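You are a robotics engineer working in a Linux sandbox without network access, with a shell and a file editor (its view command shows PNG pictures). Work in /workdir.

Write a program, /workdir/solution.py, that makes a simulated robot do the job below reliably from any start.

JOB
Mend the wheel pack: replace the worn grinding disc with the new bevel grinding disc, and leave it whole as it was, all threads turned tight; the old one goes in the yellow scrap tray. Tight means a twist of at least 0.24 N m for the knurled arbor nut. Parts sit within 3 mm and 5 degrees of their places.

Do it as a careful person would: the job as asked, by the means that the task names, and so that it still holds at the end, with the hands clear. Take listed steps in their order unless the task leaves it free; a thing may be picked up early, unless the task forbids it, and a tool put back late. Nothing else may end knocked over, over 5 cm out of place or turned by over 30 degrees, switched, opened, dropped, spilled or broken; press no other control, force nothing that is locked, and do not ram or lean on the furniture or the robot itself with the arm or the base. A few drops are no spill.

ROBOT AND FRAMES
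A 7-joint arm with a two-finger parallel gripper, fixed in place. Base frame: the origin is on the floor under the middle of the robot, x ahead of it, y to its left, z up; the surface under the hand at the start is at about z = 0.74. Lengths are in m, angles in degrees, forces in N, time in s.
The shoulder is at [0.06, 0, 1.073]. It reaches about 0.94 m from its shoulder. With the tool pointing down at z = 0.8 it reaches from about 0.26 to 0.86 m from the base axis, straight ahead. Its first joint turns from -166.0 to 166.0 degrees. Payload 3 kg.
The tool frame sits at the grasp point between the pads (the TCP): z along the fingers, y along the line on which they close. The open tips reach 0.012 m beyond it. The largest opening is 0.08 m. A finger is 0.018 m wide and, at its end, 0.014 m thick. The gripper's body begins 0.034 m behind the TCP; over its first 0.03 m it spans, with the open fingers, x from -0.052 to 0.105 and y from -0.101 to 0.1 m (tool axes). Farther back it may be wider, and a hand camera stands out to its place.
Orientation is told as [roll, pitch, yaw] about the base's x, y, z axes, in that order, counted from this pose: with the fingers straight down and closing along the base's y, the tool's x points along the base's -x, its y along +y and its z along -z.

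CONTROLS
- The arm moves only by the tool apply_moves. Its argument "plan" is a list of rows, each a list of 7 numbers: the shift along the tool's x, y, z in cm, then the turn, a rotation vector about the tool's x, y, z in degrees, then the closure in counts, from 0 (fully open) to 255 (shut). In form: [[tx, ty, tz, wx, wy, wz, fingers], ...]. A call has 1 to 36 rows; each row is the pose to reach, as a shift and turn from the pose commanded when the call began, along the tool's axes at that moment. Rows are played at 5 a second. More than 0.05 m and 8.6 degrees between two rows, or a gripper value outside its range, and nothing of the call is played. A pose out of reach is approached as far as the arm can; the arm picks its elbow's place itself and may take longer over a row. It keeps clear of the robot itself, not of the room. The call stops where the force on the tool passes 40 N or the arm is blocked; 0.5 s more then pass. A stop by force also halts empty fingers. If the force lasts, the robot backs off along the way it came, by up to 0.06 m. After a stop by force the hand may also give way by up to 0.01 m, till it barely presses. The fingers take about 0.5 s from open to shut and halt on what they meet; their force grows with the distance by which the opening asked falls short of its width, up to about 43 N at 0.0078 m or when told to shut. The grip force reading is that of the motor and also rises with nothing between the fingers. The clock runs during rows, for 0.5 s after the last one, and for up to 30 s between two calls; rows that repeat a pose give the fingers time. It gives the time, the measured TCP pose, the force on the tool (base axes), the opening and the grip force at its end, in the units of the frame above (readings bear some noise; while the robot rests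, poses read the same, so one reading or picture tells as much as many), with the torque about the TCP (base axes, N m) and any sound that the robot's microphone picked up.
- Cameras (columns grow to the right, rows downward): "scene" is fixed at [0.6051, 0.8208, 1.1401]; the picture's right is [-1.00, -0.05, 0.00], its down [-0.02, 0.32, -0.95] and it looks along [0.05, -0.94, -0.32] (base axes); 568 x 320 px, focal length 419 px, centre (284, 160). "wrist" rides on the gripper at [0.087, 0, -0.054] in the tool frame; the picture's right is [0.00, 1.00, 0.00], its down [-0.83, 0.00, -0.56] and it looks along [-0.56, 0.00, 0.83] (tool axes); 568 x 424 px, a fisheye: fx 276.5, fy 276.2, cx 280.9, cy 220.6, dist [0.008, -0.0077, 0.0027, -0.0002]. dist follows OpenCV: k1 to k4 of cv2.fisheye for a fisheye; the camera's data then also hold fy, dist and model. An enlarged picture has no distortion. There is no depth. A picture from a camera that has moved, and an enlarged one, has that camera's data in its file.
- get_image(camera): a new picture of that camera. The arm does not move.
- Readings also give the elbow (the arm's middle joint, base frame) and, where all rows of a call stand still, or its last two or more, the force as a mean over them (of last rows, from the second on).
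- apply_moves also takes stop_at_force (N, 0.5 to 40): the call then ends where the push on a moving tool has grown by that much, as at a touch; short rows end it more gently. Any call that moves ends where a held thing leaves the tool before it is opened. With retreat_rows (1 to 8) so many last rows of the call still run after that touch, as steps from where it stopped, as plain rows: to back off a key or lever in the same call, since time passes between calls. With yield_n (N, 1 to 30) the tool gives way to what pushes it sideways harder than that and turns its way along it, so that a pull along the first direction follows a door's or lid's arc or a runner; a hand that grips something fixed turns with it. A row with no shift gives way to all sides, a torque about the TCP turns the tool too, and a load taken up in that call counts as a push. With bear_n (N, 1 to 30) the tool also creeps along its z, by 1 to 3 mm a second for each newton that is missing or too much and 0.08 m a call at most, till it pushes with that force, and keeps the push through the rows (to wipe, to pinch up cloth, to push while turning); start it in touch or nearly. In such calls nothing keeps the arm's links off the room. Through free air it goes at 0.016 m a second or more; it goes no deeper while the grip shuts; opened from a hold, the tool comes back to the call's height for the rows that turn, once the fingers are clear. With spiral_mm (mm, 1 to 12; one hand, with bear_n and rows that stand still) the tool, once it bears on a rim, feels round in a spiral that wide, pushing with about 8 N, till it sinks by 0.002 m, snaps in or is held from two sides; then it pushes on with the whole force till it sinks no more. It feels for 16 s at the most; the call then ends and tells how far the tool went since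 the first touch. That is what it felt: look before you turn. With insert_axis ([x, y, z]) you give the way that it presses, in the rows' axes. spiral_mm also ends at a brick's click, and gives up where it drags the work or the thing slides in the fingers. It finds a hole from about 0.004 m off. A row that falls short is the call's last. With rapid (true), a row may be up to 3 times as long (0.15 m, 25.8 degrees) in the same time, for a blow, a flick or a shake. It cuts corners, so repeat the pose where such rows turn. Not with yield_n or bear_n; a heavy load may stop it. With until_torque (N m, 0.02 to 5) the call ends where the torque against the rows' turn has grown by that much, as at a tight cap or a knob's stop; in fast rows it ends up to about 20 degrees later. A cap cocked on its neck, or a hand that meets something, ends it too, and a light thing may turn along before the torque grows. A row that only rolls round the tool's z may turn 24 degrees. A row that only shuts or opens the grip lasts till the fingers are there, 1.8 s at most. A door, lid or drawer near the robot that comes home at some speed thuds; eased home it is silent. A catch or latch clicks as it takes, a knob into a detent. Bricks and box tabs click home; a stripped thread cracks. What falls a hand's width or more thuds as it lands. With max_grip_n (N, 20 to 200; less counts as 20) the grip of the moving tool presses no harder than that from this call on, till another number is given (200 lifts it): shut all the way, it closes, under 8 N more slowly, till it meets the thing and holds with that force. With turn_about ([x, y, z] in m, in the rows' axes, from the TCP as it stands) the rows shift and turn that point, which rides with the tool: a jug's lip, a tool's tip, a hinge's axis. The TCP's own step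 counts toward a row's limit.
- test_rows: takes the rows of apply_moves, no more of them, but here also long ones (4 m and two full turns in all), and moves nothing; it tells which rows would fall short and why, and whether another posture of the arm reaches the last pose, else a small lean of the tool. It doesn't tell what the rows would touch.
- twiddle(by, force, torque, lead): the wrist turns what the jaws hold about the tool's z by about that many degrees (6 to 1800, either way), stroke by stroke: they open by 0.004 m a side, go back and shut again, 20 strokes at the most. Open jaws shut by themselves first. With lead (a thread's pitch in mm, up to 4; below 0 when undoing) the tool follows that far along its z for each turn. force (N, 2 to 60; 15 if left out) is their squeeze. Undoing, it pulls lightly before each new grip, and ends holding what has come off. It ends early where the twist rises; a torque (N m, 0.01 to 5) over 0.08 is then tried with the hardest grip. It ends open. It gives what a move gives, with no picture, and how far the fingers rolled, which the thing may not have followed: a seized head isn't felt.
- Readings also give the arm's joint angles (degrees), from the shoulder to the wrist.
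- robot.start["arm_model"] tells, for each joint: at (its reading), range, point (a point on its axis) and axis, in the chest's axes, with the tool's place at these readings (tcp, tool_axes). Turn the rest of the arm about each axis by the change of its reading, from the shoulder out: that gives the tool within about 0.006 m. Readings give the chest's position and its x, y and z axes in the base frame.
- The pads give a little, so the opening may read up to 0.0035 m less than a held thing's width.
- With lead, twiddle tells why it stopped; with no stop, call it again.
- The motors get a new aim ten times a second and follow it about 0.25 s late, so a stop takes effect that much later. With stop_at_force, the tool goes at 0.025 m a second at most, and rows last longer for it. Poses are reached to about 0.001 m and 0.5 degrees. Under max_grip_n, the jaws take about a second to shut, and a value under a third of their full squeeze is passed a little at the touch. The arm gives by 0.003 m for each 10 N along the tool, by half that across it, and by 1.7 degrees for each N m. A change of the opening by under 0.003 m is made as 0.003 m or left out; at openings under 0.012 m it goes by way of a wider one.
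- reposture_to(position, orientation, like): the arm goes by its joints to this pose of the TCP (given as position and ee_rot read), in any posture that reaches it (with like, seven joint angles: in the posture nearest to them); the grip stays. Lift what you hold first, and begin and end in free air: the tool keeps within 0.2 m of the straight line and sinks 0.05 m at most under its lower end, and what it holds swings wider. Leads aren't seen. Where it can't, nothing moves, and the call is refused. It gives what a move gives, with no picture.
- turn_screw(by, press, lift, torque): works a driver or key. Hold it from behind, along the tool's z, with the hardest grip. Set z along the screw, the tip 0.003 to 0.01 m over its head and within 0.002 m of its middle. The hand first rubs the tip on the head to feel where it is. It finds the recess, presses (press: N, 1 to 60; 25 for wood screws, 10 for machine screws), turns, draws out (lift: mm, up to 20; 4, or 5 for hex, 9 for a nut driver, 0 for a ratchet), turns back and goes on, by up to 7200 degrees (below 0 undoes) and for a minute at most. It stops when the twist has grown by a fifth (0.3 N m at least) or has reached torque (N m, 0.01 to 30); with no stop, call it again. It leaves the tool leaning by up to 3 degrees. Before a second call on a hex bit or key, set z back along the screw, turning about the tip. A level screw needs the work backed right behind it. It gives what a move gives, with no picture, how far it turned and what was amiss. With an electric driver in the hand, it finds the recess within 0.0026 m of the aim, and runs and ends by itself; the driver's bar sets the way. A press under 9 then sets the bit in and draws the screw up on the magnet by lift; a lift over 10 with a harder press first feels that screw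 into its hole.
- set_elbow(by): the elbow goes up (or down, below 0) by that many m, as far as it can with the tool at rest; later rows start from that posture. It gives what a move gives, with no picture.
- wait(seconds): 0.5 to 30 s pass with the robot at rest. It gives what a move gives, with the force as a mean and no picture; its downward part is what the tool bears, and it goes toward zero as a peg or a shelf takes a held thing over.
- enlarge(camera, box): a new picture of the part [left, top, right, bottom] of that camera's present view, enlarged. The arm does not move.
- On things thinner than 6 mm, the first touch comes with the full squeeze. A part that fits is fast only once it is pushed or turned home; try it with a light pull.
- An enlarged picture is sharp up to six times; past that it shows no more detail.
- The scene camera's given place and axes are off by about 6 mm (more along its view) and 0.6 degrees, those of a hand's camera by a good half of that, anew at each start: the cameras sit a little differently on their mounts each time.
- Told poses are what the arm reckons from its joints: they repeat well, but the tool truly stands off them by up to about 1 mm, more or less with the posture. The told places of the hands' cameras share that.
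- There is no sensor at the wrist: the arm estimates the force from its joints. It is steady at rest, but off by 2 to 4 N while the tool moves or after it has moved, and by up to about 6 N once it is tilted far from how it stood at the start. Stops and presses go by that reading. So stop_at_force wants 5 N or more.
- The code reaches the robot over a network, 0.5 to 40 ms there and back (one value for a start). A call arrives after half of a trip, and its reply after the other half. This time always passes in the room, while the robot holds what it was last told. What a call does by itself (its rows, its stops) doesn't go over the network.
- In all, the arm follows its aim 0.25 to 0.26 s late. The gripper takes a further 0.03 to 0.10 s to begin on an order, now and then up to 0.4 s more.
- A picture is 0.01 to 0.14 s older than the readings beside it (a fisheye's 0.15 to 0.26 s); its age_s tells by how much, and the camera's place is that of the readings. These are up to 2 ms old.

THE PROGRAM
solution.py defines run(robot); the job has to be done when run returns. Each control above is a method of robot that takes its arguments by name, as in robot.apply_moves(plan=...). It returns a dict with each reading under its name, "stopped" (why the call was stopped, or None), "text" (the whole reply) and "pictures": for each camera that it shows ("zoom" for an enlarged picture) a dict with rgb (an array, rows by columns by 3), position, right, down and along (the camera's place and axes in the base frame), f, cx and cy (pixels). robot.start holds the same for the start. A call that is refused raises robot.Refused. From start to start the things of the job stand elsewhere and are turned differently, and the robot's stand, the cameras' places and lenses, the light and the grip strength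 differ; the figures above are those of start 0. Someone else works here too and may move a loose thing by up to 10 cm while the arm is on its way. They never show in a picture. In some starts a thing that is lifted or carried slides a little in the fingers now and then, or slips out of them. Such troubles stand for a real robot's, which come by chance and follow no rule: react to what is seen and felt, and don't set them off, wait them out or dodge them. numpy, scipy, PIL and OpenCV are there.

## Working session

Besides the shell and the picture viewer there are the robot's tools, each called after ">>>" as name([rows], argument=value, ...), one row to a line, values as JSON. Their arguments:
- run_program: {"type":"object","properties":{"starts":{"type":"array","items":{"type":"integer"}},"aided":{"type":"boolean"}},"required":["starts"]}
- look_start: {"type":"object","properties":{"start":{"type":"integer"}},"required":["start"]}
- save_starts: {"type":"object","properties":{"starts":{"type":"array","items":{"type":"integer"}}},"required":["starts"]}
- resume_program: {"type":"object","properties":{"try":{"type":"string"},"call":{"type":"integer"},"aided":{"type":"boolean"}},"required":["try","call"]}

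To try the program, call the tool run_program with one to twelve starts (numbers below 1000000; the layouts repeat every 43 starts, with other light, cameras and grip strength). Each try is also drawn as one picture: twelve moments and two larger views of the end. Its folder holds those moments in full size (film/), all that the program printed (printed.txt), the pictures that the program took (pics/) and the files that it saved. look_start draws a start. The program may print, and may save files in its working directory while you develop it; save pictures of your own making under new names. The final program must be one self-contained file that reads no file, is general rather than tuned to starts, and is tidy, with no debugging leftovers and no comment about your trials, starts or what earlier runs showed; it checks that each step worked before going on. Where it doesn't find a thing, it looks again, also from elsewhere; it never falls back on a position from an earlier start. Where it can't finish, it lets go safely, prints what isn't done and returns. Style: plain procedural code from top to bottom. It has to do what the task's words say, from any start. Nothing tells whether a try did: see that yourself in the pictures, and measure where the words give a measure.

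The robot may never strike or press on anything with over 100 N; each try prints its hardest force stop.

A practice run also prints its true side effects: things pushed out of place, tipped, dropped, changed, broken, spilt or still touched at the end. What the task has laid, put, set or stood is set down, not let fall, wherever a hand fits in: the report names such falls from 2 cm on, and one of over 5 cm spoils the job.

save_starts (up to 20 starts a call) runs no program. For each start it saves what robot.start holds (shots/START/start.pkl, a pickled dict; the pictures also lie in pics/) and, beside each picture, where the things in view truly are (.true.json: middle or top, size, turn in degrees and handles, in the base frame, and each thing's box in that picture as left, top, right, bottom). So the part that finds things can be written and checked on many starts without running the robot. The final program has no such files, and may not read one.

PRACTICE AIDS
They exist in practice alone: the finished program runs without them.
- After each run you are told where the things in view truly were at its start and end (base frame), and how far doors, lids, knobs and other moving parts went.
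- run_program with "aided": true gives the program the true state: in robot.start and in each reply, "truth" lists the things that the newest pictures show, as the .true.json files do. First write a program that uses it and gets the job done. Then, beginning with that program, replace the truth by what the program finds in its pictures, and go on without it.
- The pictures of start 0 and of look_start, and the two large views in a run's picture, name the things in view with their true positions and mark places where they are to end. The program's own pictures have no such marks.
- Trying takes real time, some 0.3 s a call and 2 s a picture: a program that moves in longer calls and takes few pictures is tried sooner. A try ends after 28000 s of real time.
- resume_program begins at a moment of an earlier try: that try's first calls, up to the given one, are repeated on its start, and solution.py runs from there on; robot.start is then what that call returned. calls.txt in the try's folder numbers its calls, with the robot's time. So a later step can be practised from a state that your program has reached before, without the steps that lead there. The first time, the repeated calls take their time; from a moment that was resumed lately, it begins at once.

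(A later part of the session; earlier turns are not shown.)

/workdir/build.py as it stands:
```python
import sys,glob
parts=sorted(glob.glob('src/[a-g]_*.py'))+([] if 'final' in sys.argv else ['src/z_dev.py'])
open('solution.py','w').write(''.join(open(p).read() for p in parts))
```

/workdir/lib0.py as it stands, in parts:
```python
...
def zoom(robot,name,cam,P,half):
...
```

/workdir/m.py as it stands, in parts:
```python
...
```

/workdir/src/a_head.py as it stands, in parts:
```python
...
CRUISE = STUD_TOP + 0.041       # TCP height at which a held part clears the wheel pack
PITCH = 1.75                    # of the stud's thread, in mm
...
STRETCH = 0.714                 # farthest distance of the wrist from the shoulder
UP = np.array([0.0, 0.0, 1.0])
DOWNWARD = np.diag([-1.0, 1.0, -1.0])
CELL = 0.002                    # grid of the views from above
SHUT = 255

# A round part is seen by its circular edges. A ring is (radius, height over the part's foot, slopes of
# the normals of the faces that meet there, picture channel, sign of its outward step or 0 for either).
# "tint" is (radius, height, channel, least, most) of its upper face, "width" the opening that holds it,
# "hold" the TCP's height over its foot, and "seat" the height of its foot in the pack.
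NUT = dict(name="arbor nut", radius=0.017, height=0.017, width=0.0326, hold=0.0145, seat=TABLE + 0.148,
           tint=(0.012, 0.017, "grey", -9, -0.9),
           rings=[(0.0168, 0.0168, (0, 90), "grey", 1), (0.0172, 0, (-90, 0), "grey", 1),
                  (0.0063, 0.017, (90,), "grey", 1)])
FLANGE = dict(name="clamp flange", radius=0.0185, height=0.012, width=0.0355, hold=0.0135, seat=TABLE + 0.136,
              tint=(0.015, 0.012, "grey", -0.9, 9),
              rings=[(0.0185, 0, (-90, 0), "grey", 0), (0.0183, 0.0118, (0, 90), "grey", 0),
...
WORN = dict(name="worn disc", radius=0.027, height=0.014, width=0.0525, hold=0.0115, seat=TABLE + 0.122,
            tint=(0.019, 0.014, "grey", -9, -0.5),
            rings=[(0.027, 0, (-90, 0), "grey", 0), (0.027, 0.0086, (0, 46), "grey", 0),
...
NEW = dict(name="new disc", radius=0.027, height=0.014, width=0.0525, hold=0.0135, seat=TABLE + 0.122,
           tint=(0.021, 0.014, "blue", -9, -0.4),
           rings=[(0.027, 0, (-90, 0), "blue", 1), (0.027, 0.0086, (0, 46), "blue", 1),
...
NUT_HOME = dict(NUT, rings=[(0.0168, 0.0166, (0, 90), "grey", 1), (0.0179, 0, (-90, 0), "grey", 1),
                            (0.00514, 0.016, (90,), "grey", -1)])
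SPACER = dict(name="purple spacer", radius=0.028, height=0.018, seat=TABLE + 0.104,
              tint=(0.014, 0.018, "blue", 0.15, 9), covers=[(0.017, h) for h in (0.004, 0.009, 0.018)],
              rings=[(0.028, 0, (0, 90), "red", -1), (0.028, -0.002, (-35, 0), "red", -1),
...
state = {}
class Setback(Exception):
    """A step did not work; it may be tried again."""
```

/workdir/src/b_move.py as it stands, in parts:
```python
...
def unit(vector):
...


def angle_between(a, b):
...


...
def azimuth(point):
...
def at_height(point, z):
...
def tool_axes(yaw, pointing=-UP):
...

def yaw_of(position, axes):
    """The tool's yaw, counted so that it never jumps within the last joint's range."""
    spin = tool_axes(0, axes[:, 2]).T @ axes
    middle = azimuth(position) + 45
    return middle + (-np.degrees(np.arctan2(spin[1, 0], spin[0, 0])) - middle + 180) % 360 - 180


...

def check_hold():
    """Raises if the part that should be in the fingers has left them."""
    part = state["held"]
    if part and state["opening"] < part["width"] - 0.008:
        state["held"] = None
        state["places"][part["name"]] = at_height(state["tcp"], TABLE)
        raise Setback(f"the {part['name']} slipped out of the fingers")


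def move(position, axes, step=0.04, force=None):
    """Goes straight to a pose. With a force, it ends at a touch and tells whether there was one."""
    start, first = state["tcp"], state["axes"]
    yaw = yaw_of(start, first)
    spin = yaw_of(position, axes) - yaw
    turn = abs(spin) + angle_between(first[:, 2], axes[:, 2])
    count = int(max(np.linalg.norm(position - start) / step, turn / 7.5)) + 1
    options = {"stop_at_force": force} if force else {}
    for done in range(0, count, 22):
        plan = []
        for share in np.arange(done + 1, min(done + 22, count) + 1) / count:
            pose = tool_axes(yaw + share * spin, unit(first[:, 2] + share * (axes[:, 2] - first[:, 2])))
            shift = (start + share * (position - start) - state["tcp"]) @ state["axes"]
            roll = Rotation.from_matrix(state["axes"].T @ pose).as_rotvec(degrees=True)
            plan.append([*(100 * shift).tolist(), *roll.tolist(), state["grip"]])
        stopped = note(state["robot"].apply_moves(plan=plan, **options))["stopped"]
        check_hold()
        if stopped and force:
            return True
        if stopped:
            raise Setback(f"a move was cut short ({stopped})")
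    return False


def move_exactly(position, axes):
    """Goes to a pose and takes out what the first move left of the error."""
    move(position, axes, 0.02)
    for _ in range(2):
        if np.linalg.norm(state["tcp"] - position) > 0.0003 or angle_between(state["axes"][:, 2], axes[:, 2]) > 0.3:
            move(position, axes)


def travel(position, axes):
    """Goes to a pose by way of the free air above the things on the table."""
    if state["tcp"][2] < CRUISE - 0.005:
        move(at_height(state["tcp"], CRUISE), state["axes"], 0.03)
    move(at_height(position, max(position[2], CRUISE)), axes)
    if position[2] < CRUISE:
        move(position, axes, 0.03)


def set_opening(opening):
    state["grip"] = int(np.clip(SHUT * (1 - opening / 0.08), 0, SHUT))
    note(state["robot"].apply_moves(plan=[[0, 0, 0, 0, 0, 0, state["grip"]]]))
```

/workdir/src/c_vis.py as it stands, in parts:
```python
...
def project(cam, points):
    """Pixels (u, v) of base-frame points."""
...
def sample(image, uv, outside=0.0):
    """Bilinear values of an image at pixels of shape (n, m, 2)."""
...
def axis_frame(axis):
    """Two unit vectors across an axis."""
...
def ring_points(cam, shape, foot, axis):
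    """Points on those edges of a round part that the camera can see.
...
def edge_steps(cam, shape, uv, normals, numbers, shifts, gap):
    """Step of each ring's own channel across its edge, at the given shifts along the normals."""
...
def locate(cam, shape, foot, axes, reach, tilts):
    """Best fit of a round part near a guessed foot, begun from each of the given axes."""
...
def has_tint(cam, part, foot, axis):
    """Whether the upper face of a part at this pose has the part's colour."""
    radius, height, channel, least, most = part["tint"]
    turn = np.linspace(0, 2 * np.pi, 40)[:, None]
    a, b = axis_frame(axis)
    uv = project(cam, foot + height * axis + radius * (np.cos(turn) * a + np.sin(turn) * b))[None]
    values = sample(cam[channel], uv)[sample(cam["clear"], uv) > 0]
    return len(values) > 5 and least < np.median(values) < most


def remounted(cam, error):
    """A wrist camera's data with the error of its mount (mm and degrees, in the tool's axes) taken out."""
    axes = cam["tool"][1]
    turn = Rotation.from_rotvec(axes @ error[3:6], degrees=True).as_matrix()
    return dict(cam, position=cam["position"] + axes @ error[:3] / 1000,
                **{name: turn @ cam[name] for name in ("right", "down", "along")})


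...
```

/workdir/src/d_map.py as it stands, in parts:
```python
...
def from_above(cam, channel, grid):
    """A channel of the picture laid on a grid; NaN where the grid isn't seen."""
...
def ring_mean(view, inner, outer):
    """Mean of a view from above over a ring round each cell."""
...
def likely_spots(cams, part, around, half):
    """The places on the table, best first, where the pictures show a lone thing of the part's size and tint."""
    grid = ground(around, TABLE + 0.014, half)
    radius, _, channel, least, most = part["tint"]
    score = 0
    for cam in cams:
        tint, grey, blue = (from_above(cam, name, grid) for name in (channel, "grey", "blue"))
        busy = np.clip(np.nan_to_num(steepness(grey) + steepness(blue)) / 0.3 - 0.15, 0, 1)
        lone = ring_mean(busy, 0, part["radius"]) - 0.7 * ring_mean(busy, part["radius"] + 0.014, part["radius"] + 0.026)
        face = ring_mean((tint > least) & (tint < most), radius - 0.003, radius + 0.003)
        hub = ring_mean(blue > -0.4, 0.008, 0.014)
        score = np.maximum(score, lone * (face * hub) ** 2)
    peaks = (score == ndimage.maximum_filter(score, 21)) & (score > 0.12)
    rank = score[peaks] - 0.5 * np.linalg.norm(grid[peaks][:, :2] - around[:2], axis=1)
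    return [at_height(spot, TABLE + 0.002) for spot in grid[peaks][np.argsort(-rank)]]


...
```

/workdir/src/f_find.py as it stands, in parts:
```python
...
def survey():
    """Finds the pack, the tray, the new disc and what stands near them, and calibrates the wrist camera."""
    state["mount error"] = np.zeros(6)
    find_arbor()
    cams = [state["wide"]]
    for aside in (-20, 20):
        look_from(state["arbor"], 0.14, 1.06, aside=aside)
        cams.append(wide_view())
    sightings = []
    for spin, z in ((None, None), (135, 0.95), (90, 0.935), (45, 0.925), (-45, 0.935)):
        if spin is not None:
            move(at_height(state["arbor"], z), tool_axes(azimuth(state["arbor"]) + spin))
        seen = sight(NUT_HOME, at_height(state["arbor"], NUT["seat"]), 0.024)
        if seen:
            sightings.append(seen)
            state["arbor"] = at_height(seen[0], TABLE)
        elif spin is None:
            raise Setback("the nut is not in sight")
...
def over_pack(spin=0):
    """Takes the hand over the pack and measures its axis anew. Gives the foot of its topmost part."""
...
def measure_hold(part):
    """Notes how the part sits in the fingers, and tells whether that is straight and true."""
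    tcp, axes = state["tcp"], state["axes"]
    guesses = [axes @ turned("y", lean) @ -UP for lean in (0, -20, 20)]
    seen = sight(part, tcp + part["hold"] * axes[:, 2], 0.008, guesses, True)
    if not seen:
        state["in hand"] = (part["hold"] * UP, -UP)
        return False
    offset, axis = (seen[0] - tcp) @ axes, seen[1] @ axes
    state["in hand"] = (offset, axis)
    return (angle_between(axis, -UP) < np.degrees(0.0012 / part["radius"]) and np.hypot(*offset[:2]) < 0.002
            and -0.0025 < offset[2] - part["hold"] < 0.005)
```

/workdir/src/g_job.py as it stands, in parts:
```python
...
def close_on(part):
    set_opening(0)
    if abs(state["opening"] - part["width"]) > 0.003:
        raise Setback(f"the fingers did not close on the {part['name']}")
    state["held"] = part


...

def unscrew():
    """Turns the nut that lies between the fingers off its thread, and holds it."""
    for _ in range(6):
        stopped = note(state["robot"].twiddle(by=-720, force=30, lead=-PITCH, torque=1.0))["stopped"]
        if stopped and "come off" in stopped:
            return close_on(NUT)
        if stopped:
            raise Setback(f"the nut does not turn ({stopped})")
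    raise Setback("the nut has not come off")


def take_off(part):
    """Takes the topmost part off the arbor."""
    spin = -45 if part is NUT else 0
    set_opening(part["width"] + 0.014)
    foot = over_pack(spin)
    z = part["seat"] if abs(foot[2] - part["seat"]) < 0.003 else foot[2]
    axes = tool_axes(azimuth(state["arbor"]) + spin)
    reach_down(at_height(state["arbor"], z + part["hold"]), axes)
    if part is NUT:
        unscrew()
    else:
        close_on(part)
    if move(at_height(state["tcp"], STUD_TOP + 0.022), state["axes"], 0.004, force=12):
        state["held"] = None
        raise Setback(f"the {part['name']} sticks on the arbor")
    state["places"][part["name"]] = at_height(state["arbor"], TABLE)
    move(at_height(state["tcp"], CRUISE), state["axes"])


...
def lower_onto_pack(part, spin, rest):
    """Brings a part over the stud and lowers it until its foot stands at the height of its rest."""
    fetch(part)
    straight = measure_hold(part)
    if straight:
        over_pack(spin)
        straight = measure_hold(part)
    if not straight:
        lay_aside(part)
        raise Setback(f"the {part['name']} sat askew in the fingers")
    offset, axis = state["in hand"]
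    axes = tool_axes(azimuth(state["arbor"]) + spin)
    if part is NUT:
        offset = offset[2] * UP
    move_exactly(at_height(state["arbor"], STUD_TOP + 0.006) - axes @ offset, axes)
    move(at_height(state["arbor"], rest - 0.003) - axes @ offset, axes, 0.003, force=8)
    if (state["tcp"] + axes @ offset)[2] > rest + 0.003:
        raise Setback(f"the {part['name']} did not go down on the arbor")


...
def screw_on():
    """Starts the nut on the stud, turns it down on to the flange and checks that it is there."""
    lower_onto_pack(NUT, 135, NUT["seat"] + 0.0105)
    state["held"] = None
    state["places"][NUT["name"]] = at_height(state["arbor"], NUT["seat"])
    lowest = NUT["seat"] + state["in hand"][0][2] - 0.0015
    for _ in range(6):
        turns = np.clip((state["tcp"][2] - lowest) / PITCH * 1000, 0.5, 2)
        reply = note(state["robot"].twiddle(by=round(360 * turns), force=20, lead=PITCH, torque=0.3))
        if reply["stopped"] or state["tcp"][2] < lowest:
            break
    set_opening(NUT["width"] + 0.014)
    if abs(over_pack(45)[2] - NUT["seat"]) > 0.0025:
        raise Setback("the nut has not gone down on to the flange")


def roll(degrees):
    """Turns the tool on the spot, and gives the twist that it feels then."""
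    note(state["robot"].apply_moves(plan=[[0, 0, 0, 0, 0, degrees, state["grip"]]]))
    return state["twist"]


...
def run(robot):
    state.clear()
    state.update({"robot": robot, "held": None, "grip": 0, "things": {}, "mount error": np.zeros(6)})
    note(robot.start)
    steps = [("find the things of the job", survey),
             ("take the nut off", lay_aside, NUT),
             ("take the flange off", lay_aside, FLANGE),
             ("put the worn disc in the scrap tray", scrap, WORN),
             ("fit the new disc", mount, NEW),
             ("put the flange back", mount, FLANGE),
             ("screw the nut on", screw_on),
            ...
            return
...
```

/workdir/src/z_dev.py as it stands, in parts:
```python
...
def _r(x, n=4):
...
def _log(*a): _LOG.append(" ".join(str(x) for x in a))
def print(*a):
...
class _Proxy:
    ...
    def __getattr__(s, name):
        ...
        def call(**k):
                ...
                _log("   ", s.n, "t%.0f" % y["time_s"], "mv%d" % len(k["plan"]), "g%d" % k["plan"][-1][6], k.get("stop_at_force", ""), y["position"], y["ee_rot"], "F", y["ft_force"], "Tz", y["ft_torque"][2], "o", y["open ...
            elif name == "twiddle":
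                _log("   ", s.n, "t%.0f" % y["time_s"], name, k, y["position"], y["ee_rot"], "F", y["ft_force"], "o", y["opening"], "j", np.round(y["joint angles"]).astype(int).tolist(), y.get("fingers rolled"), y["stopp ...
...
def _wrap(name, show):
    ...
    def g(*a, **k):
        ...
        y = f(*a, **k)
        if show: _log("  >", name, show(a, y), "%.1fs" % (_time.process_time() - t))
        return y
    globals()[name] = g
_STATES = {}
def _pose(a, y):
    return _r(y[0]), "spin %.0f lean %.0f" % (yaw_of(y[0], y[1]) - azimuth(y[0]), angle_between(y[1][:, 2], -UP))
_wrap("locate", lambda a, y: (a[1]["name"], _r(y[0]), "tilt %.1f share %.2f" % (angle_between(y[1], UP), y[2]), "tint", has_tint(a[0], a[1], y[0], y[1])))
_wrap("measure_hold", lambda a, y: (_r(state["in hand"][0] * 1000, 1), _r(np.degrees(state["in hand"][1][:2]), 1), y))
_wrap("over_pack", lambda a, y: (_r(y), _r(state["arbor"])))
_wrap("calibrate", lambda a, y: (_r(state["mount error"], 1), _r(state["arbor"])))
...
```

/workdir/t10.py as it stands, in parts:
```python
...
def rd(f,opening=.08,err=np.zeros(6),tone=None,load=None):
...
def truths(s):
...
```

>>> run_program(starts=[0])

```text
start 0: the program ran to its end; ended at 213 s after 208 calls; force stops 0; side effects: none; picture: runs/012_start0/film.png
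truly, at the start (base frame, m): grinding arbor middle [0.619, 0.014, 0.822], turned -79.0 degrees; blue spacer middle [0.619, 0.014, 0.792], turned -79.0 degrees; flat grinding disc middle [0.619, 0.014, 0.804], turned -79.0 degrees; red spacer middle [0.619, 0.014, 0.817], turned -79.0 degrees; conical grinding disc middle [0.619, 0.014, 0.834], turned -79.0 degrees; purple spacer middle [0.619, 0.014, 0.853], turned -79.0 degrees; bevel grinding disc middle [0.755, -0.247, 0.759], turned 98.0 degrees; clamp flange middle [0.619, 0.014, 0.882], turned -79.0 degrees; knurled arbor nut middle [0.619, 0.014, 0.896], turned -79.0 degrees; worn grinding disc middle [0.619, 0.014, 0.869], turned -79.0 degrees; yellow scrap tray top [0.613, 0.195, 0.744], turned -117.0 degrees
truly, at the end (base frame, m): grinding arbor middle [0.619, 0.014, 0.822], turned -79.0 degrees; blue spacer middle [0.619, 0.014, 0.792], turned -79.0 degrees; flat grinding disc middle [0.619, 0.014, 0.804], turned -79.0 degrees; red spacer middle [0.619, 0.014, 0.817], turned -79.0 degrees; conical grinding disc middle [0.619, 0.014, 0.834], turned -79.0 degrees; purple spacer middle [0.619, 0.014, 0.853], turned -79.0 degrees; bevel grinding disc middle [0.755, -0.247, 0.759], turned 98.0 degrees; clamp flange middle [0.619, 0.014, 0.882], turned -79.0 degrees; knurled arbor nut middle [0.619, 0.014, 0.896], turned -79.0 degrees; worn grinding disc middle [0.619, 0.014, 0.869], turned -79.0 degrees; yellow scrap tray top [0.613, 0.195, 0.744], turned -117.0 degrees; scrap tray middle [0.613, 0.195, 0.754], turned -117.0 degrees; blue sealing cap middle [0.847, -0.025, 0.758], turned -100.0 degrees; peg board middle [0.737, -0.248, 0.752], turned -115.0 degrees; leaflet middle [1.001, 0.099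, 0.873], turned -95.0 degrees
Setback: the nut is not seen clearly.
Setback: the nut is not seen clearly.
Setback: the nut is not seen clearly.
Setback: the nut is not seen clearly.
Setback: the nut is not seen clearly.
Setback: the nut is not seen clearly.
Setback: the nut is not seen clearly.
Setback: the nut is not seen clearly.
Not done: find the things of the job; take the nut off; take the flange off; put the worn disc in the scrap tray; fit the new disc; put the flange back; screw the nut on; tighten the nut; check the result.
sim time 212.9 calls 208
```

```bash
cd /workdir && head -32 runs/012_start0/log.txt | cut -c1-200; ls runs/012_start0/pics | head -20
```

```text
STEP survey [] call 0
    2 get_image wrist 
  > arbor_in [0.6187, 0.0093, 0.74] 0.2s
    3 t3 mv4 g0  [0.4788, 0.0073, 1.0597] [-0.2, 0.2, 0.9] F [-1.0, -0.2, 0.3] Tz -0.02 o 0.08 j [-8, -22, 8, 143, 3, 59, -3]  
    5 get_image wrist 
  > arbor_in [0.6187, 0.0093, 0.74] 0.1s
    6 t5 mv4 g0  [0.4554, -0.1369, 1.0598] [0.2, -0.1, -19.0] F [-0.8, 2.2, -1.3] Tz -0.05 o 0.08 j [-18, -22, -1, 143, 0, 58, 0]  
    8 get_image wrist 
    9 t8 mv8 g0  [0.4508, 0.1503, 1.06] [0.0, 0.1, 21.1] F [1.0, 0.8, -1.9] Tz -0.12 o 0.08 j [4, -22, 16, 143, 7, 59, -6]  
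    11 get_image wrist 
    13 enlarge wrist [80, 215, 156, 291]
  > locate ('arbor nut', [0.6192, 0.0086, 0.8891], 'tilt 0.6 share 0.94', 'tint', np.True_) 0.0s
    14 t14 mv16 g0  [0.6186, 0.0089, 0.9505] [0.1, 0.4, 136.2] F [-0.5, 1.6, -0.6] Tz -0.16 o 0.08 j [1, 11, 0, 124, -1, 45, -135]  
    16 enlarge wrist [183, 148, 377, 342]
  > locate ('arbor nut', [0.6217, 0.0142, 0.8895], 'tilt 0.7 share 0.88', 'tint', np.False_) 0.0s
    17 t17 mv7 g0  [0.6188, 0.009, 0.935] [0.1, -0.1, 90.9] F [-0.2, 0.2, -0.2] Tz -0.08 o 0.08 j [4, 12, -3, 124, 1, 44, -91]  
    19 enlarge wrist [174, 158, 388, 372]
  > locate ('arbor nut', [0.621, 0.0121, 0.8894], 'tilt 0.5 share 0.92', 'tint', np.False_) 0.0s
    20 t20 mv7 g0  [0.6188, 0.0088, 0.9249] [0.1, -0.2, 45.5] F [0.3, 0.6, 0.5] Tz -0.02 o 0.08 j [8, 13, -8, 125, 3, 42, -47]  
    22 enlarge wrist [169, 168, 395, 394]
  > locate ('arbor nut', [0.619, 0.0107, 0.8891], 'tilt 0.7 share 0.90', 'tint', np.True_) 0.0s
    23 t24 mv12 g0  [0.6189, 0.0105, 0.9349] [0.1, 0.0, -43.8] F [0.1, 0.9, -1.9] Tz -0.06 o 0.08 j [18, 13, -17, 124, 5, 44, 41]  
    25 enlarge wrist [174, 158, 388, 372]
  > locate ('arbor nut', [0.6155, 0.0132, 0.889], 'tilt 0.2 share 1.00', 'tint', np.True_) 0.0s
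PRINT Setback: the nut is not seen clearly.
STEP back_off [] call 25
    26 t26 mv2 g0  [0.6187, 0.0105, 0.9453] [0.2, 0.0, -43.6] F [0.0, 0.9, -2.9] Tz -0.1 o 0.08 j [18, 12, -17, 124, 5, 45, 41]  
STEP survey [] call 26
    28 get_image wrist 
  > arbor_in [0.6173, 0.0107, 0.74] 0.1s
    29 t29 mv6 g0  [0.4777, 0.0086, 1.0608] [0.0, 0.0, 0.9] F [-0.8, -0.3, 0.0] Tz -0.07 o 0.08 j [18, -23, -16, 143, -7, 59, 6]  
    31 get_image wrist 
000_scene.json
000_scene.png
000_wrist.json
000_wrist.png
002_wrist.json
002_wrist.png
005_wrist.json
005_wrist.png
009_wrist.json
009_wrist.png
012_wrist.json
012_wrist.png
015_zoom.json
015_zoom.png
018_zoom.json
018_zoom.png
022_zoom.json
022_zoom.png
025_zoom.json
025_zoom.png
```

```bash
cd /workdir && cat > t12.py <<'E'
exec(open('t10.py').read())
def tints(cam,foot,axis,probes):
    o=[]
    for radius,height,channel in probes:
        turn = np.linspace(0, 2 * np.pi, 40)[:, None]; a, b = axis_frame(axis)
        uv = project(cam, foot + height * axis + radius * (np.cos(turn) * a + np.sin(turn) * b))[None]
        v = sample(cam[channel], uv)[sample(cam["clear"], uv) > 0]; o.append(np.percentile(v,[25,50,75]).round(2).tolist())
    return o
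if __name__=='__main__':
  w=rd('runs/012_start0/pics/012_wrist.png')
  for f in sorted(glob.glob('runs/012_start0/pics/*zoom.png'))[:5]:
    c=rd(f,tone=w['tone']); ft,ax,q=locate(c,NUT_HOME,np.array([.619,.012,.888]),[UP],.016,True); print(tints(c,ft,ax,[(.012,.017,'grey'),(.017,.008,'grey')]))
  for s in (28,30,32,36,41,42,17,10):
    w=rd(sorted(glob.glob(f'runs/010_start{s}/pics/*wrist.png'))[3]); o=[]
    for f in sorted(glob.glob(f'runs/010_start{s}/pics/*zoom.png'))[:5]:
        c=rd(f,tone=w['tone']); ft,ax,q=locate(c,NUT_HOME,at_height(truths(s)['grinding arbor']['centre'],.888),[UP],.016,True); o.append(tints(c,ft,ax,[(.012,.017,'grey')])[0][1])
    print(s,o)
E
python t12.py; python m.py v/a.png 5 280 runs/012_start0/pics/0{15,18,22,25}_zoom.png
```

```text
[[-1.28, -1.27, -1.25], [-1.55, -1.41, -1.28]]
[[-0.53, -0.35, -0.21], [-1.15, -0.84, -0.34]]
[[-0.94, -0.72, -0.53], [-1.32, -1.12, -0.93]]
[[-1.28, -1.18, -1.13], [-1.55, -1.29, -1.19]]
[[-1.54, -1.46, -1.43], [-1.5, -1.44, -1.29]]
28 [-1.06, -1.36, -0.98, -0.58, -0.9]
30 [-1.13, -1.24, -0.88, -0.24, -0.89]
32 [-1.22, -1.35, -1.3, -0.42, -1.23]
36 [-1.04, -1.27, -0.86, -0.55, -0.9]
41 [-1.1, -1.35, -1.02, -0.31, -0.91]
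42 [-1.16, -1.33, -1.02, -0.3, -0.96]
17 [-1.01, -1.37, -1.11, -0.46, -1.1]
10 [-1.02, -1.12, -0.92, -0.24, -0.88]
```

```bash
cd /workdir && python - <<'E'
import re
s=open('src/a_head.py').read()
s=s.replace('''# "tint" is (radius, height, channel, least, most) of its upper face, "width" the opening that holds it,
# "hold" the TCP's height over its foot, and "seat" the height of its foot in the pack.''','''# "face" is a radius on its upper face, "width" the opening that holds it, "hold" the TCP's height over
# its foot, and "seat" the height of its foot in the pack.''')
s=s.replace('tint=(0.012, 0.017, "grey", -9, -0.9)','face=0.012, yellow=False').replace('tint=(0.015, 0.012, "grey", -0.9, 9)','face=0.015, yellow=False').replace('tint=(0.019, 0.014, "grey", -9, -0.5)','face=0.021, yellow=False').replace('tint=(0.021, 0.014, "blue", -9, -0.4)','face=0.021, yellow=True').replace('tint=(0.014, 0.018, "blue", 0.15, 9)','face=0.014, yellow=False')
s=s.replace("SHUT = 255\n","SHUT = 255\nYELLOW = -0.4                   # a pixel is yellow where its \"blue\" channel lies under this\n")
open('src/a_head.py','w').write(s)
s=open('src/c_vis.py').read()
a=s.index('    radius, height, channel, least, most = part["tint"]'); b=s.index('def remounted')
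s=s[:a]+'''    turn = np.linspace(0, 2 * np.pi, 40)[:, None]
    a, b = axis_frame(axis)
    uv = project(cam, foot + part["height"] * axis + part["face"] * (np.cos(turn) * a + np.sin(turn) * b))[None]
    values = sample(cam["blue"], uv)[sample(cam["clear"], uv) > 0]
    return len(values) > 5 and (np.median(values) < YELLOW) == part["yellow"]


'''+s[b:]
s=s.replace("Whether the upper face of a part at this pose has the part's colour.","Whether the upper face of a part at this pose is yellow or not, as that part's is.")
open('src/c_vis.py','w').write(s)
s=open('src/d_map.py').read()
s=s.replace('''    radius, _, channel, least, most = part["tint"]\n''','')
s=s.replace('''        tint, grey, blue = (from_above(cam, name, grid) for name in (channel, "grey", "blue"))''','''        grey, blue = from_above(cam, "grey", grid), from_above(cam, "blue", grid)''')
s=s.replace('''ring_mean((tint > least) & (tint < most), radius - 0.003, radius + 0.003)''','''ring_mean((blue < YELLOW) == part["yellow"], part["face"] - 0.003, part["face"] + 0.003)''').replace("blue > -0.4","blue > YELLOW")
open('src/d_map.py','w').write(s)
s=open('src/g_job.py').read()
s=s.replace('''part["width"]) > 0.003:''','''part["width"]) > 0.002:''')
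open('src/g_job.py','w').write(s)
s=open('src/z_dev.py').read()
s=s.replace('''_STATES = {}''','''_STATES = {}
_see = see_through
def see_through(step, *parts):
    import builtins
    globals()["range"] = lambda *a: builtins.range(*((4,) if a == (8,) else a))
    return _see(step, *parts)''')
s=s.replace('has_tint(a[0], a[1], y[0], y[1])','bool(has_tint(a[0], a[1], y[0], y[1]))')
open('src/z_dev.py','w').write(s)
E
python build.py
```

```text
(no output)
```

>>> run_program(starts=[0])

```text
start 0: the program ran to its end; ended at 312 s after 141 calls; force stops 0; side effects: pack nut is still touched; picture: runs/013_start0/film.png
truly, at the start (base frame, m): grinding arbor middle [0.619, 0.014, 0.822], turned -79.0 degrees; blue spacer middle [0.619, 0.014, 0.792], turned -79.0 degrees; flat grinding disc middle [0.619, 0.014, 0.804], turned -79.0 degrees; red spacer middle [0.619, 0.014, 0.817], turned -79.0 degrees; conical grinding disc middle [0.619, 0.014, 0.834], turned -79.0 degrees; purple spacer middle [0.619, 0.014, 0.853], turned -79.0 degrees; bevel grinding disc middle [0.755, -0.247, 0.759], turned 98.0 degrees; clamp flange middle [0.619, 0.014, 0.882], turned -79.0 degrees; knurled arbor nut middle [0.619, 0.014, 0.896], turned -79.0 degrees; worn grinding disc middle [0.619, 0.014, 0.869], turned -79.0 degrees; yellow scrap tray top [0.613, 0.195, 0.744], turned -117.0 degrees
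truly, at the end (base frame, m): grinding arbor middle [0.619, 0.014, 0.822], turned -79.0 degrees; blue spacer middle [0.619, 0.014, 0.792], turned -79.0 degrees; flat grinding disc middle [0.619, 0.014, 0.804], turned -79.0 degrees; red spacer middle [0.619, 0.014, 0.817], turned -79.0 degrees; conical grinding disc middle [0.619, 0.014, 0.834], turned -79.0 degrees; purple spacer middle [0.619, 0.014, 0.853], turned -79.0 degrees; bevel grinding disc middle [0.755, -0.247, 0.759], turned 98.0 degrees; clamp flange middle [0.619, 0.014, 0.882], turned -79.0 degrees; knurled arbor nut middle [0.517, 0.064, 0.937], turned 44.0 degrees; worn grinding disc middle [0.619, 0.014, 0.869], turned -79.0 degrees; yellow scrap tray top [0.613, 0.195, 0.744], turned -117.0 degrees; scrap tray middle [0.613, 0.195, 0.754], turned -117.0 degrees; blue sealing cap middle [0.847, -0.025, 0.758], turned -100.0 degrees; peg board middle [0.737, -0.248, 0.752], turned -115.0 degrees
Setback: row 1 steps farther than a row can; nothing moved.
Setback: row 1 steps farther than a row can; nothing moved.
Setback: row 1 steps farther than a row can; nothing moved.
Setback: row 1 steps farther than a row can; nothing moved.
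Setback: row 1 steps farther than a row can; nothing moved.
Setback: row 1 steps farther than a row can; nothing moved.
Setback: row 1 steps farther than a row can; nothing moved.
Setback: row 1 steps farther than a row can; nothing moved.
Not done: take the nut off; take the flange off; put the worn disc in the scrap tray; fit the new disc; put the flange back; screw the nut on; tighten the nut; check the result.
sim time 311.7 calls 141
```

```bash
cd /workdir && sed -n '13,200p' runs/013_start0/log.txt | grep -v -e enlarge -e get_image | cut -c1-260 | head -60
```

```text
    14 t14 mv16 g0  [0.6194, 0.0078, 0.9496] [0.0, -0.1, 136.0] F [-0.8, 1.6, -0.5] Tz -0.18 o 0.08 j [0, 11, 1, 124, 0, 45, -135]  
  > locate ('arbor nut', [0.6217, 0.0142, 0.8896], 'tilt 0.7 share 0.88', 'tint', True) 0.0s
    17 t17 mv6 g0  [0.6215, 0.0139, 0.935] [-0.2, 0.2, 91.3] F [-0.9, 0.2, 0.2] Tz -0.08 o 0.08 j [4, 12, -3, 124, 1, 43, -90]  
  > locate ('arbor nut', [0.6209, 0.012, 0.8896], 'tilt 0.5 share 0.95', 'tint', True) 0.0s
    20 t20 mv7 g0  [0.6208, 0.0128, 0.9249] [0.0, 0.2, 45.8] F [0.0, -0.1, -0.1] Tz -0.05 o 0.08 j [9, 14, -8, 124, 2, 42, -46]  
  > locate ('arbor nut', [0.619, 0.0107, 0.8892], 'tilt 0.7 share 0.93', 'tint', True) 0.0s
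    23 t24 mv13 g0  [0.6193, 0.0103, 0.9349] [-0.1, -0.1, -43.9] F [0.7, 1.5, -1.4] Tz -0.14 o 0.08 j [18, 13, -17, 124, 5, 44, 41]  
  > locate ('arbor nut', [0.6155, 0.0132, 0.889], 'tilt 0.2 share 1.00', 'tint', True) 0.0s
  > calibrate ([-2.0, 1.5, 1.3, -0.3, 0.1, -0.3], [0.6184, 0.0137, 0.74]) 0.0s
  > match_sides (0.4, [[0.8998, 0.1084], -4.5923, 0.8147]) 0.5s
  > map_leaflet {'leaflet': [0.987, 0.101, 0.872]} 0.5s
  > match_sides (0.161, [[0.7344, -0.2479], 65.5, 0.9091]) 1.0s
  > likely_spots [[0.762, -0.254, 0.742]] 0.2s
  > match_sides (0.12, [[0.6084, 0.1908], 63.5, 0.7566]) 0.8s
STEP lay_aside ['arbor nut'] call 25
STEP take_off ['arbor nut'] call 25
    26 t28 mv1 g106  [0.6192, 0.0102, 0.9347] [-0.1, -0.1, -43.6] F [0.8, 1.4, -1.5] Tz -0.15 o 0.047 j [18, 13, -17, 124, 5, 44, 41]  
    27 t29 mv1 g106  [0.6192, 0.0104, 0.9448] [-0.1, -0.1, -43.7] F [0.3, 0.6, -0.7] Tz -0.12 o 0.047 j [18, 12, -17, 124, 5, 45, 42]  
    28 t30 mv1 g106  [0.618, 0.0134, 0.9459] [0.3, 0.3, -43.6] F [0.0, 0.2, -0.3] Tz -0.12 o 0.047 j [18, 11, -17, 124, 5, 45, 41]  
  > locate ('arbor nut', [0.6176, 0.0148, 0.8892], 'tilt 1.0 share 0.89', 'tint', True) 0.0s
  > over_pack ([0.6178, 0.0146, 0.889], [0.6183, 0.0141, 0.74]) 0.1s
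    31 t32 mv1 g106  [0.6183, 0.0145, 0.9276] [0.0, -0.1, -43.7] F [-0.1, 1.1, 0.2] Tz -0.17 o 0.047 j [18, 13, -16, 125, 5, 42, 41]  
    32 t32 mv1 g106  [0.618, 0.0134, 0.9275] [0.0, -0.1, -43.6] F [-0.1, 1.1, -0.2] Tz -0.18 o 0.047 j [18, 13, -16, 125, 5, 42, 41]  
    33 t33 mv1 g106  [0.6189, 0.0144, 0.9273] [0.0, -0.1, -43.6] F [-0.1, 0.7, -0.5] Tz -0.17 o 0.047 j [18, 14, -16, 125, 5, 42, 41]  
    34 t35 mv7 g106 7 [0.6179, 0.0138, 0.9017] [0.0, -0.1, -43.7] F [-0.1, 1.3, 0.1] Tz -0.03 o 0.047 j [17, 16, -16, 125, 7, 39, 40]  
    35 t87 twiddle {'by': -720, 'force': 30, 'lead': -1.75, 'torque': 1.0} [0.6194, 0.0141, 0.9059] [0.5, -0.1, 137.0] F [-0.9, 1.3, -1.1] o 0.0515 j [-13, 16, 14, 125, -7, 40, -131] -720.0 None
    36 t148 twiddle {'by': -720, 'force': 30, 'lead': -1.75, 'torque': 1.0} [0.6186, 0.0146, 0.9094] [0.5, 0.5, 137.2] F [-0.6, 0.3, -3.1] o 0.0512 j [-15, 16, 17, 125, -8, 40, -130] -720.0 None
    37 t210 twiddle {'by': -720, 'force': 30, 'lead': -1.75, 'torque': 1.0} [0.6189, 0.0145, 0.9134] [-0.2, 0.8, 137.4] F [0.4, 1.0, -2.6] o 0.0506 j [-31, 17, 32, 125, -14, 40, -126] -720.0 None
    38 t244 twiddle {'by': -720, 'force': 30, 'lead': -1.75, 'torque': 1.0} [0.6186, 0.0143, 0.9206] [1.0, 0.2, -131.9] F [-0.1, 1.3, -3.5] o 0.0326 j [-49, 21, 51, 125, -25, 44, -209] -450.0 it has come off its thread and is still held
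    39 t245 mv1 g255  [0.6187, 0.0143, 0.9203] [1.0, 0.2, -131.9] F [0.0, 1.2, -3.6] Tz -0.02 o 0.0326 j [-49, 21, 51, 125, -25, 44, -209]  
    40 t246 mv2 g255 12 [0.6185, 0.0142, 0.9264] [1.0, 0.2, -132.0] F [-0.6, 1.6, -4.1] Tz -0.08 o 0.0326 j [-51, 21, 54, 124, -26, 45, -209]  
    41 t247 mv1 g255  [0.618, 0.0144, 0.9455] [1.0, 0.2, -131.9] F [-0.6, 1.5, -2.4] Tz -0.06 o 0.0326 j [-56, 21, 59, 124, -26, 47, -209]  
    42 t249 mv18 g255  [0.5812, 0.0145, 0.9624] [0.6, -0.4, -101.2] F [0.4, 1.7, -3.2] Tz -0.08 o 0.0326 j [-73, 98, 106, 125, -89, 108, -209]  
  > locate ('arbor nut', [0.5805, 0.0121, 0.9441], 'tilt 2.4 share 0.80', 'tint', True) 0.1s
  > measure_hold ([-2.4, -0.5, 18.3], [1.6, -0.7], np.False_) 0.1s
  > plan_release ([0.4464, 0.0147, 0.7594], 'spin -0 lean 2') 0.0s
    47 t253 mv15 g255  [0.5803, 0.0146, 0.9628] [0.6, -0.4, -101.2] F [0.8, 1.9, -3.4] Tz -0.09 o 0.0326 j [-73, 98, 106, 125, -89, 108, -209]  
    48 t254 mv15 g255  [0.5791, 0.0151, 0.9624] [0.6, -0.4, -100.6] F [1.6, 2.3, -2.7] Tz -0.12 o 0.0326 j [-73, 98, 106, 125, -89, 108, -209]  
    49 t254 mv14 g255  [0.5779, 0.0162, 0.9616] [0.6, -0.4, -100.7] F [1.7, 1.7, -2.4] Tz -0.07 o 0.0326 j [-74, 98, 106, 125, -89, 108, -209]  
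    50 t255 mv14 g255  [0.5768, 0.0169, 0.9607] [0.6, -0.4, -100.7] F [1.2, 1.4, -2.7] Tz -0.11 o 0.0326 j [-74, 98, 106, 125, -89, 108, -209]  
    51 t256 mv14 g255  [0.5757, 0.0186, 0.9601] [0.7, -0.7, -100.3] F [0.0, 1.5, -2.1] Tz -0.07 o 0.0326 j [-74, 98, 106, 126, -89, 108, -209]  
    52 t257 mv22 g255 6 [0.573, 0.02, 0.9577] [0.7, -0.7, -99.8] F [0.3, 1.2, -2.3] Tz -0.05 o 0.0326 j [-74, 98, 105, 126, -89, 108, -209]  
PRINT Setback: row 1 steps farther than a row can; nothing moved.
STEP back_off [] call 53
STEP lay_aside ['arbor nut'] call 53
    54 t257 mv14 g255  [0.572, 0.021, 0.9575] [0.7, -0.7, -99.8] F [-0.1, 0.7, -2.2] Tz -0.06 o 0.0326 j [-74, 98, 105, 126, -89, 108, -209]  
  > locate ('arbor nut', [0.5714, 0.0183, 0.9396], 'tilt 2.7 share 0.82', 'tint', True) 0.1s
  > measure_hold ([-2.6, -0.3, 18.0], [1.7, -0.5], np.False_) 0.1s
  > plan_release ([0.4463, 0.0145, 0.759], 'spin -0 lean 2') 0.0s
    59 t260 mv14 g255  [0.5705, 0.0223, 0.9577] [0.7, -1.1, -99.5] F [-0.6, 0.6, -2.4] Tz -0.06 o 0.0326 j [-74, 98, 105, 127, -89, 108, -209]  
    60 t261 mv14 g255  [0.5693, 0.0221, 0.9572] [0.7, -1.0, -99.5] F [-0.4, 0.7, -2.6] Tz -0.06 o 0.0326 j [-74, 98, 105, 127, -89, 108, -209]  
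    61 t262 mv14 g255  [0.5683, 0.0237, 0.9568] [0.7, -1.0, -99.0] F [-0.3, 0.5, -2.5] Tz -0.1 o 0.0326 j [-74, 98, 105, 127, -89, 108, -209]  
    62 t262 mv14 g255  [0.5671, 0.0246, 0.9565] [0.7, -1.0, -99.0] F [-0.1, 0.0, -2.8] Tz -0.12 o 0.0326 j [-74, 98, 105, 127, -89, 108, -209]  
    63 t263 mv14 g255  [0.5661, 0.0256, 0.9549] [0.8, -1.5, -99.0] F [-0.1, 0.4, -2.5] Tz -0.11 o 0.0326 j [-74, 98, 105, 128, -89, 108, -208]  
    64 t264 mv22 g255 6 [0.5637, 0.0279, 0.9534] [0.8, -1.5, -98.5] F [0.8, 0.7, -3.1] Tz -0.11 o 0.0326 j [-74, 98, 105, 128, -89, 107, -209]  
PRINT Setback: row 1 steps farther than a row can; nothing moved.
STEP back_off [] call 65
STEP lay_aside ['arbor nut'] call 65
    66 t265 mv14 g255  [0.5627, 0.0288, 0.953] [0.8, -1.5, -98.0] F [-0.2, 0.2, -3.1] Tz -0.07 o 0.0326 j [-74, 98, 105, 128, -89, 107, -209]  
  > locate ('arbor nut', [0.5621, 0.026, 0.9353], 'tilt 3.3 share 0.82', 'tint', True) 0.1s
```

```bash
cd /workdir && cat >> t10.py <<'E'
def overlay(c,shape,foot,axis,size=None):
    im=c['rgb'][:,:,::-1].astype(np.float32); im=np.uint8(255*(im/255)**.6); im=np.ascontiguousarray(im); im[c['clear']==0]//=2
    o,n,k=ring_points(c,shape,foot,axis)
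    for u,v in project(c,foot+o): cv2.circle(im,(int(u*8),int(v*8)),10,(0,0,255),-1,cv2.LINE_AA,3)
    return im
def misses(c,shape,foot,axis,win=1.0):
    o,n,k=ring_points(c,shape,foot,axis); uv=project(c,foot+o); px=c['f']*.001/np.linalg.norm(foot-c['position']); sh=np.linspace(-1,1,41)*win*px
    st=edge_steps(c,shape,uv,n,k,sh,max(1.2,.2*px)); b=st.argmax(1); ok=st.max(1)>.04
    return ' '.join('%d:%+.2f(%d/%d)'%(j,np.median(sh[b][(k==j)&ok]/px) if ((k==j)&ok).any() else 0,((k==j)&ok&(abs(sh[b]/px)<.3)).sum(),(k==j).sum()) for j in np.unique(k))
def tile(ims,cols,H,out='v/a.png'):
    ims=[cv2.resize(i,(H,H),interpolation=cv2.INTER_AREA) for i in ims]
    while len(ims)%cols: ims.append(ims[0]*0)
    cv2.imwrite(out,np.vstack([np.hstack(ims[i:i+cols]) for i in range(0,len(ims),cols)]))
E
ls runs/013_start0/pics/*zoom.png | head -8; cat > t13.py <<'E'
exec(open('t10.py').read())
err=np.array([-2.0, 1.5, 1.3, -0.3, 0.1, -0.3]); ims=[]
for f in [sorted(glob.glob('runs/013_start0/pics/*zoom.png'))[6],'runs/007_start0/pics/026_zoom.png']:
    c=rd(f,.0326,err); p,R,_=c['tool']; ft,ax,q=locate(c,NUT,p+.016*R[:,2],[-R[:,2]],.008,True); print((ft-p)@R*1e3,np.degrees(ax@R),q,misses(c,NUT,ft,ax)); ims.append(overlay(c,NUT,ft,ax))
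tile(ims,2,568)
E
python t13.py
```

```text
runs/013_start0/pics/015_zoom.png
runs/013_start0/pics/018_zoom.png
runs/013_start0/pics/022_zoom.png
runs/013_start0/pics/025_zoom.png
runs/013_start0/pics/029_zoom.png
runs/013_start0/pics/035_zoom.png
runs/013_start0/pics/056_zoom.png
runs/013_start0/pics/069_zoom.png
[-1.019  -0.6764 17.8603] [  1.6563  -0.62   -57.2727] 0.8160919540229885 0:+0.03(21/22) 1:-0.05(22/26) 2:-0.10(24/39)
[-1.877  -1.0769 16.2375] [  1.4415   1.0265 -57.2625] 0.8235294117647058 0:+0.05(21/22) 1:-0.02(23/24) 2:+0.05(24/39)
```

View /workdir/v/a.png

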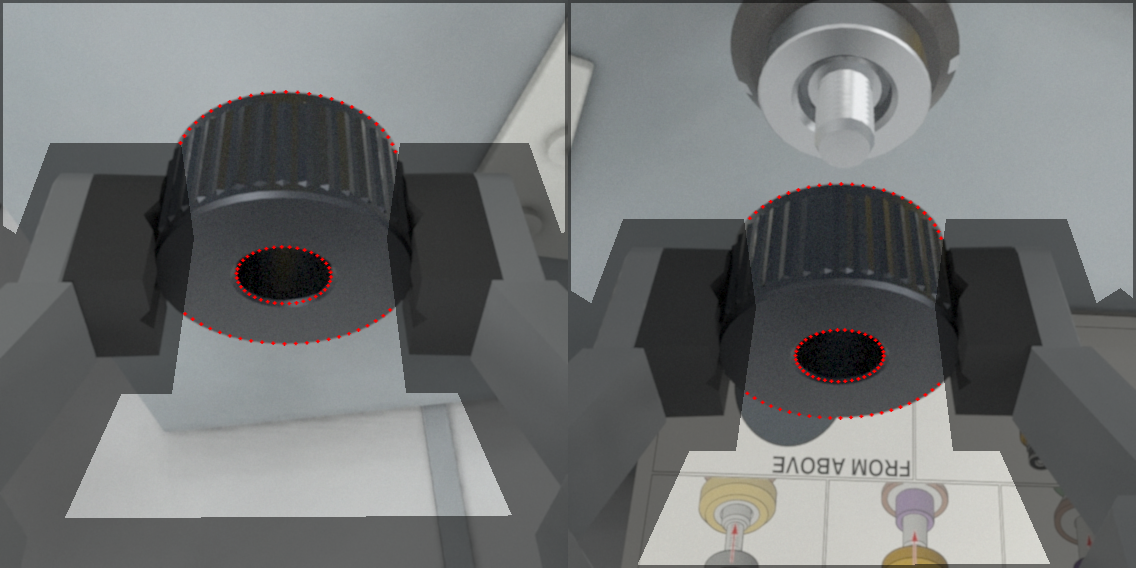

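```bash
cd /workdir && python - <<'E'
s=open('src/b_move.py').read()
a=s.index('def yaw_of'); b=s.index('def check_hold')
s=s[:a]+'''def yaw_of(axes, near):
    """The tool's yaw, counted within half a turn of a given one."""
    spin = tool_axes(0, axes[:, 2]).T @ axes
    return near + (-np.degrees(np.arctan2(spin[1, 0], spin[0, 0])) - near + 180) % 360 - 180


def note(reply):
    """Keeps the readings of a reply."""
    state["tcp"] = np.array(reply["position"])
    state["axes"] = Rotation.from_euler("xyz", reply["ee_rot"], degrees=True).as_matrix() @ DOWNWARD
    state["joints"] = reply["joint angles"]
    state["opening"] = reply["opening"]
    state["twist"] = reply["ft_torque"][2]
    return reply


'''+s[b:]
a=s.index('def move(position'); b=s.index('def set_opening')
s=s[:a]+'''def move(position, axes, step=0.04, force=None):
    """Goes straight to a pose. With a force, it ends at a touch and tells whether there was one."""
    start, first = state["tcp"], state["axes"]
    yaw = yaw_of(first, azimuth(start) - state["joints"][6])
    spin = 0 if axes is first else yaw_of(axes, azimuth(position) + MID_SPIN) - yaw
    turn = abs(spin) + angle_between(first[:, 2], axes[:, 2])
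    count = int(max(np.linalg.norm(position - start) / step, turn / 7.5)) + 1
    options = {"stop_at_force": force} if force else {}
    for done in range(0, count, 22):
        # Rows count from the pose last commanded, round which the readings scatter a little.
        base = (state["aim"] + state["tcp"]) / 2 if np.linalg.norm(state["aim"] - state["tcp"]) < 0.0015 else state["tcp"]
        plan = []
        for share in np.arange(done + 1, min(done + 22, count) + 1) / count:
            pose = tool_axes(yaw + share * spin, unit(first[:, 2] + share * (axes[:, 2] - first[:, 2])))
            state["aim"] = start + share * (position - start)
            roll = Rotation.from_matrix(state["axes"].T @ pose).as_rotvec(degrees=True)
            plan.append([*(100 * (state["aim"] - base) @ state["axes"]).tolist(), *roll.tolist(), state["grip"]])
        stopped = note(state["robot"].apply_moves(plan=plan, **options))["stopped"]
        check_hold()
        if stopped and force:
            return True
        if stopped or np.linalg.norm(state["aim"] - state["tcp"]) > 0.008:
            raise Setback(f"a move was cut short ({stopped or 'out of reach'})")
    return False


def move_exactly(position, axes):
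    """Goes to a pose and takes out what the first move left of the error."""
    move(position, axes, 0.02)
    if np.linalg.norm(state["tcp"] - position) > 0.0007 or angle_between(state["axes"][:, 2], axes[:, 2]) > 0.4:
        move(position, axes)


def raise_elbow():
    """Brings the elbow back above the arm where turning the hand has swung it aside."""
    if abs(state["joints"][2]) > 15:
        note(state["robot"].set_elbow(by=0.3))
        check_hold()


def travel(position, axes):
    """Goes to a pose by way of the free air above the things on the table."""
    if state["tcp"][2] < CRUISE - 0.005:
        move(at_height(state["tcp"], CRUISE), state["axes"], 0.03)
    move(at_height(position, max(position[2], CRUISE)), axes)
    raise_elbow()
    if position[2] < CRUISE:
        move(position, axes, 0.03)


'''+s[b:]
open('src/b_move.py','w').write(s)
s=open('src/a_head.py').read()
s=s.replace("UP = np.array","MID_SPIN = 45                   # yaw, counted from straight outward, at the middle of the last joint's range\nUP = np.array",1)
open('src/a_head.py','w').write(s)
s=open('src/f_find.py').read()
a=s.index('    offset, axis = (seen[0] - tcp)')
s=s[:a]+'''    offset, axis, eye = (seen[0] - tcp) @ axes, seen[1] @ axes, (seen[2]["position"] - tcp) @ axes
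    state["in hand"] = (offset, axis)
    if angle_between(axis, -UP) > np.degrees(0.0013 / part["radius"]) or np.hypot(*offset[:2]) > 0.003:
        return False
    # The grooves of the pads centre a straight part, which tells its distance from the camera.
    middle = offset + axis * part["height"] / 2
    middle = eye + (middle - eye) * eye[0] / (eye[0] - middle[0])
    state["in hand"] = ((middle[2] + part["height"] / 2) * UP, -UP)
    return -0.0025 < state["in hand"][0][2] - part["hold"] < 0.005


'''
s=s.replace("for spin, z in ((None, None), (135, 0.95), (90, 0.935), (45, 0.925), (-45, 0.935)):","for spin, z in ((None, None), (-45, 0.95), (45, 0.925), (135, 0.935), (90, CRUISE)):")
open('src/f_find.py','w').write(s)
s=open('src/g_job.py').read()
a=s.index('def unscrew'); b=s.index('def take_off')
s=s[:a]+'''def turn_nut(degrees, force, torque):
    """Turns the nut stroke by stroke, following its thread. Gives why that ended early, or None."""
    if state["opening"] > NUT["width"] + 0.004:
        set_opening(NUT["width"] + 0.014)
        move(at_height(state["arbor"], state["tcp"][2]), tool_axes(azimuth(state["arbor"]) + MID_SPIN))
    lead = PITCH if degrees > 0 else -PITCH
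    return note(state["robot"].twiddle(by=round(degrees), force=force, lead=lead, torque=torque))["stopped"]


def unscrew():
    """Turns the nut that lies between the fingers off its thread, and holds it."""
    for _ in range(6):
        stopped = turn_nut(-720, 30, 1.0)
        if stopped and "come off" in stopped:
            return close_on(NUT)
        if stopped:
            raise Setback(f"the nut does not turn ({stopped})")
    raise Setback("the nut has not come off")


'''+s[b:]
s=s.replace("spin = -45 if part is NUT else 0","spin = MID_SPIN if part is NUT else 0")
s=s.replace('''    offset, axis = state["in hand"]
    axes = tool_axes(azimuth(state["arbor"]) + spin)
    if part is NUT:
        offset = offset[2] * UP
''','''    offset = state["in hand"][0]
    axes = tool_axes(azimuth(state["arbor"]) + spin)
''')
a=s.index('    lower_onto_pack(NUT, 135'); b=s.index('def roll(')
s=s[:a]+'''    lower_onto_pack(NUT, MID_SPIN + 120, NUT["seat"] + 0.0105)
    note(state["robot"].apply_moves(plan=[[0, 0, 0, 0, 0, 8 * row, SHUT] for row in range(1, 16)], bear_n=6))
    state["held"] = None
    state["places"][NUT["name"]] = at_height(state["arbor"], NUT["seat"])
    lowest = NUT["seat"] + state["in hand"][0][2] - 0.0015
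    for _ in range(6):
        turns = np.clip((state["tcp"][2] - lowest) / PITCH * 1000, 0.5, 2)
        if turn_nut(360 * turns, 20, 0.3) or state["tcp"][2] < lowest:
            break
    set_opening(NUT["width"] + 0.014)
    if abs(over_pack(MID_SPIN)[2] - NUT["seat"]) > 0.0025:
        raise Setback("the nut has not gone down on to the flange")


'''+s[b:]
s=s.replace('''"things": {}, "mount error"''','''"things": {}, "aim": np.zeros(3), "mount error"''')
open('src/g_job.py','w').write(s)
s=open('src/z_dev.py').read()
s=s.replace("yaw_of(y[0], y[1]) -","yaw_of(y[1], azimuth(y[0]) + 45) -").replace('''elif name == "twiddle":''','''elif name in ("twiddle", "set_elbow"):''')
s=s.replace('''_wrap("measure_hold"''','''_wrap("sight", lambda a, y: (_r((y[0] - state["tcp"]) @ state["axes"] * 1000, 1), _r(np.degrees(y[1] @ state["axes"])[:2], 1)) if y and len(a) > 4 else bool(y))
_wrap("measure_hold"''').replace('if show: _log(','if show and show(a, y) is not True: _log(')
open('src/z_dev.py','w').write(s)
E
python build.py
```

```text
(no output)
```

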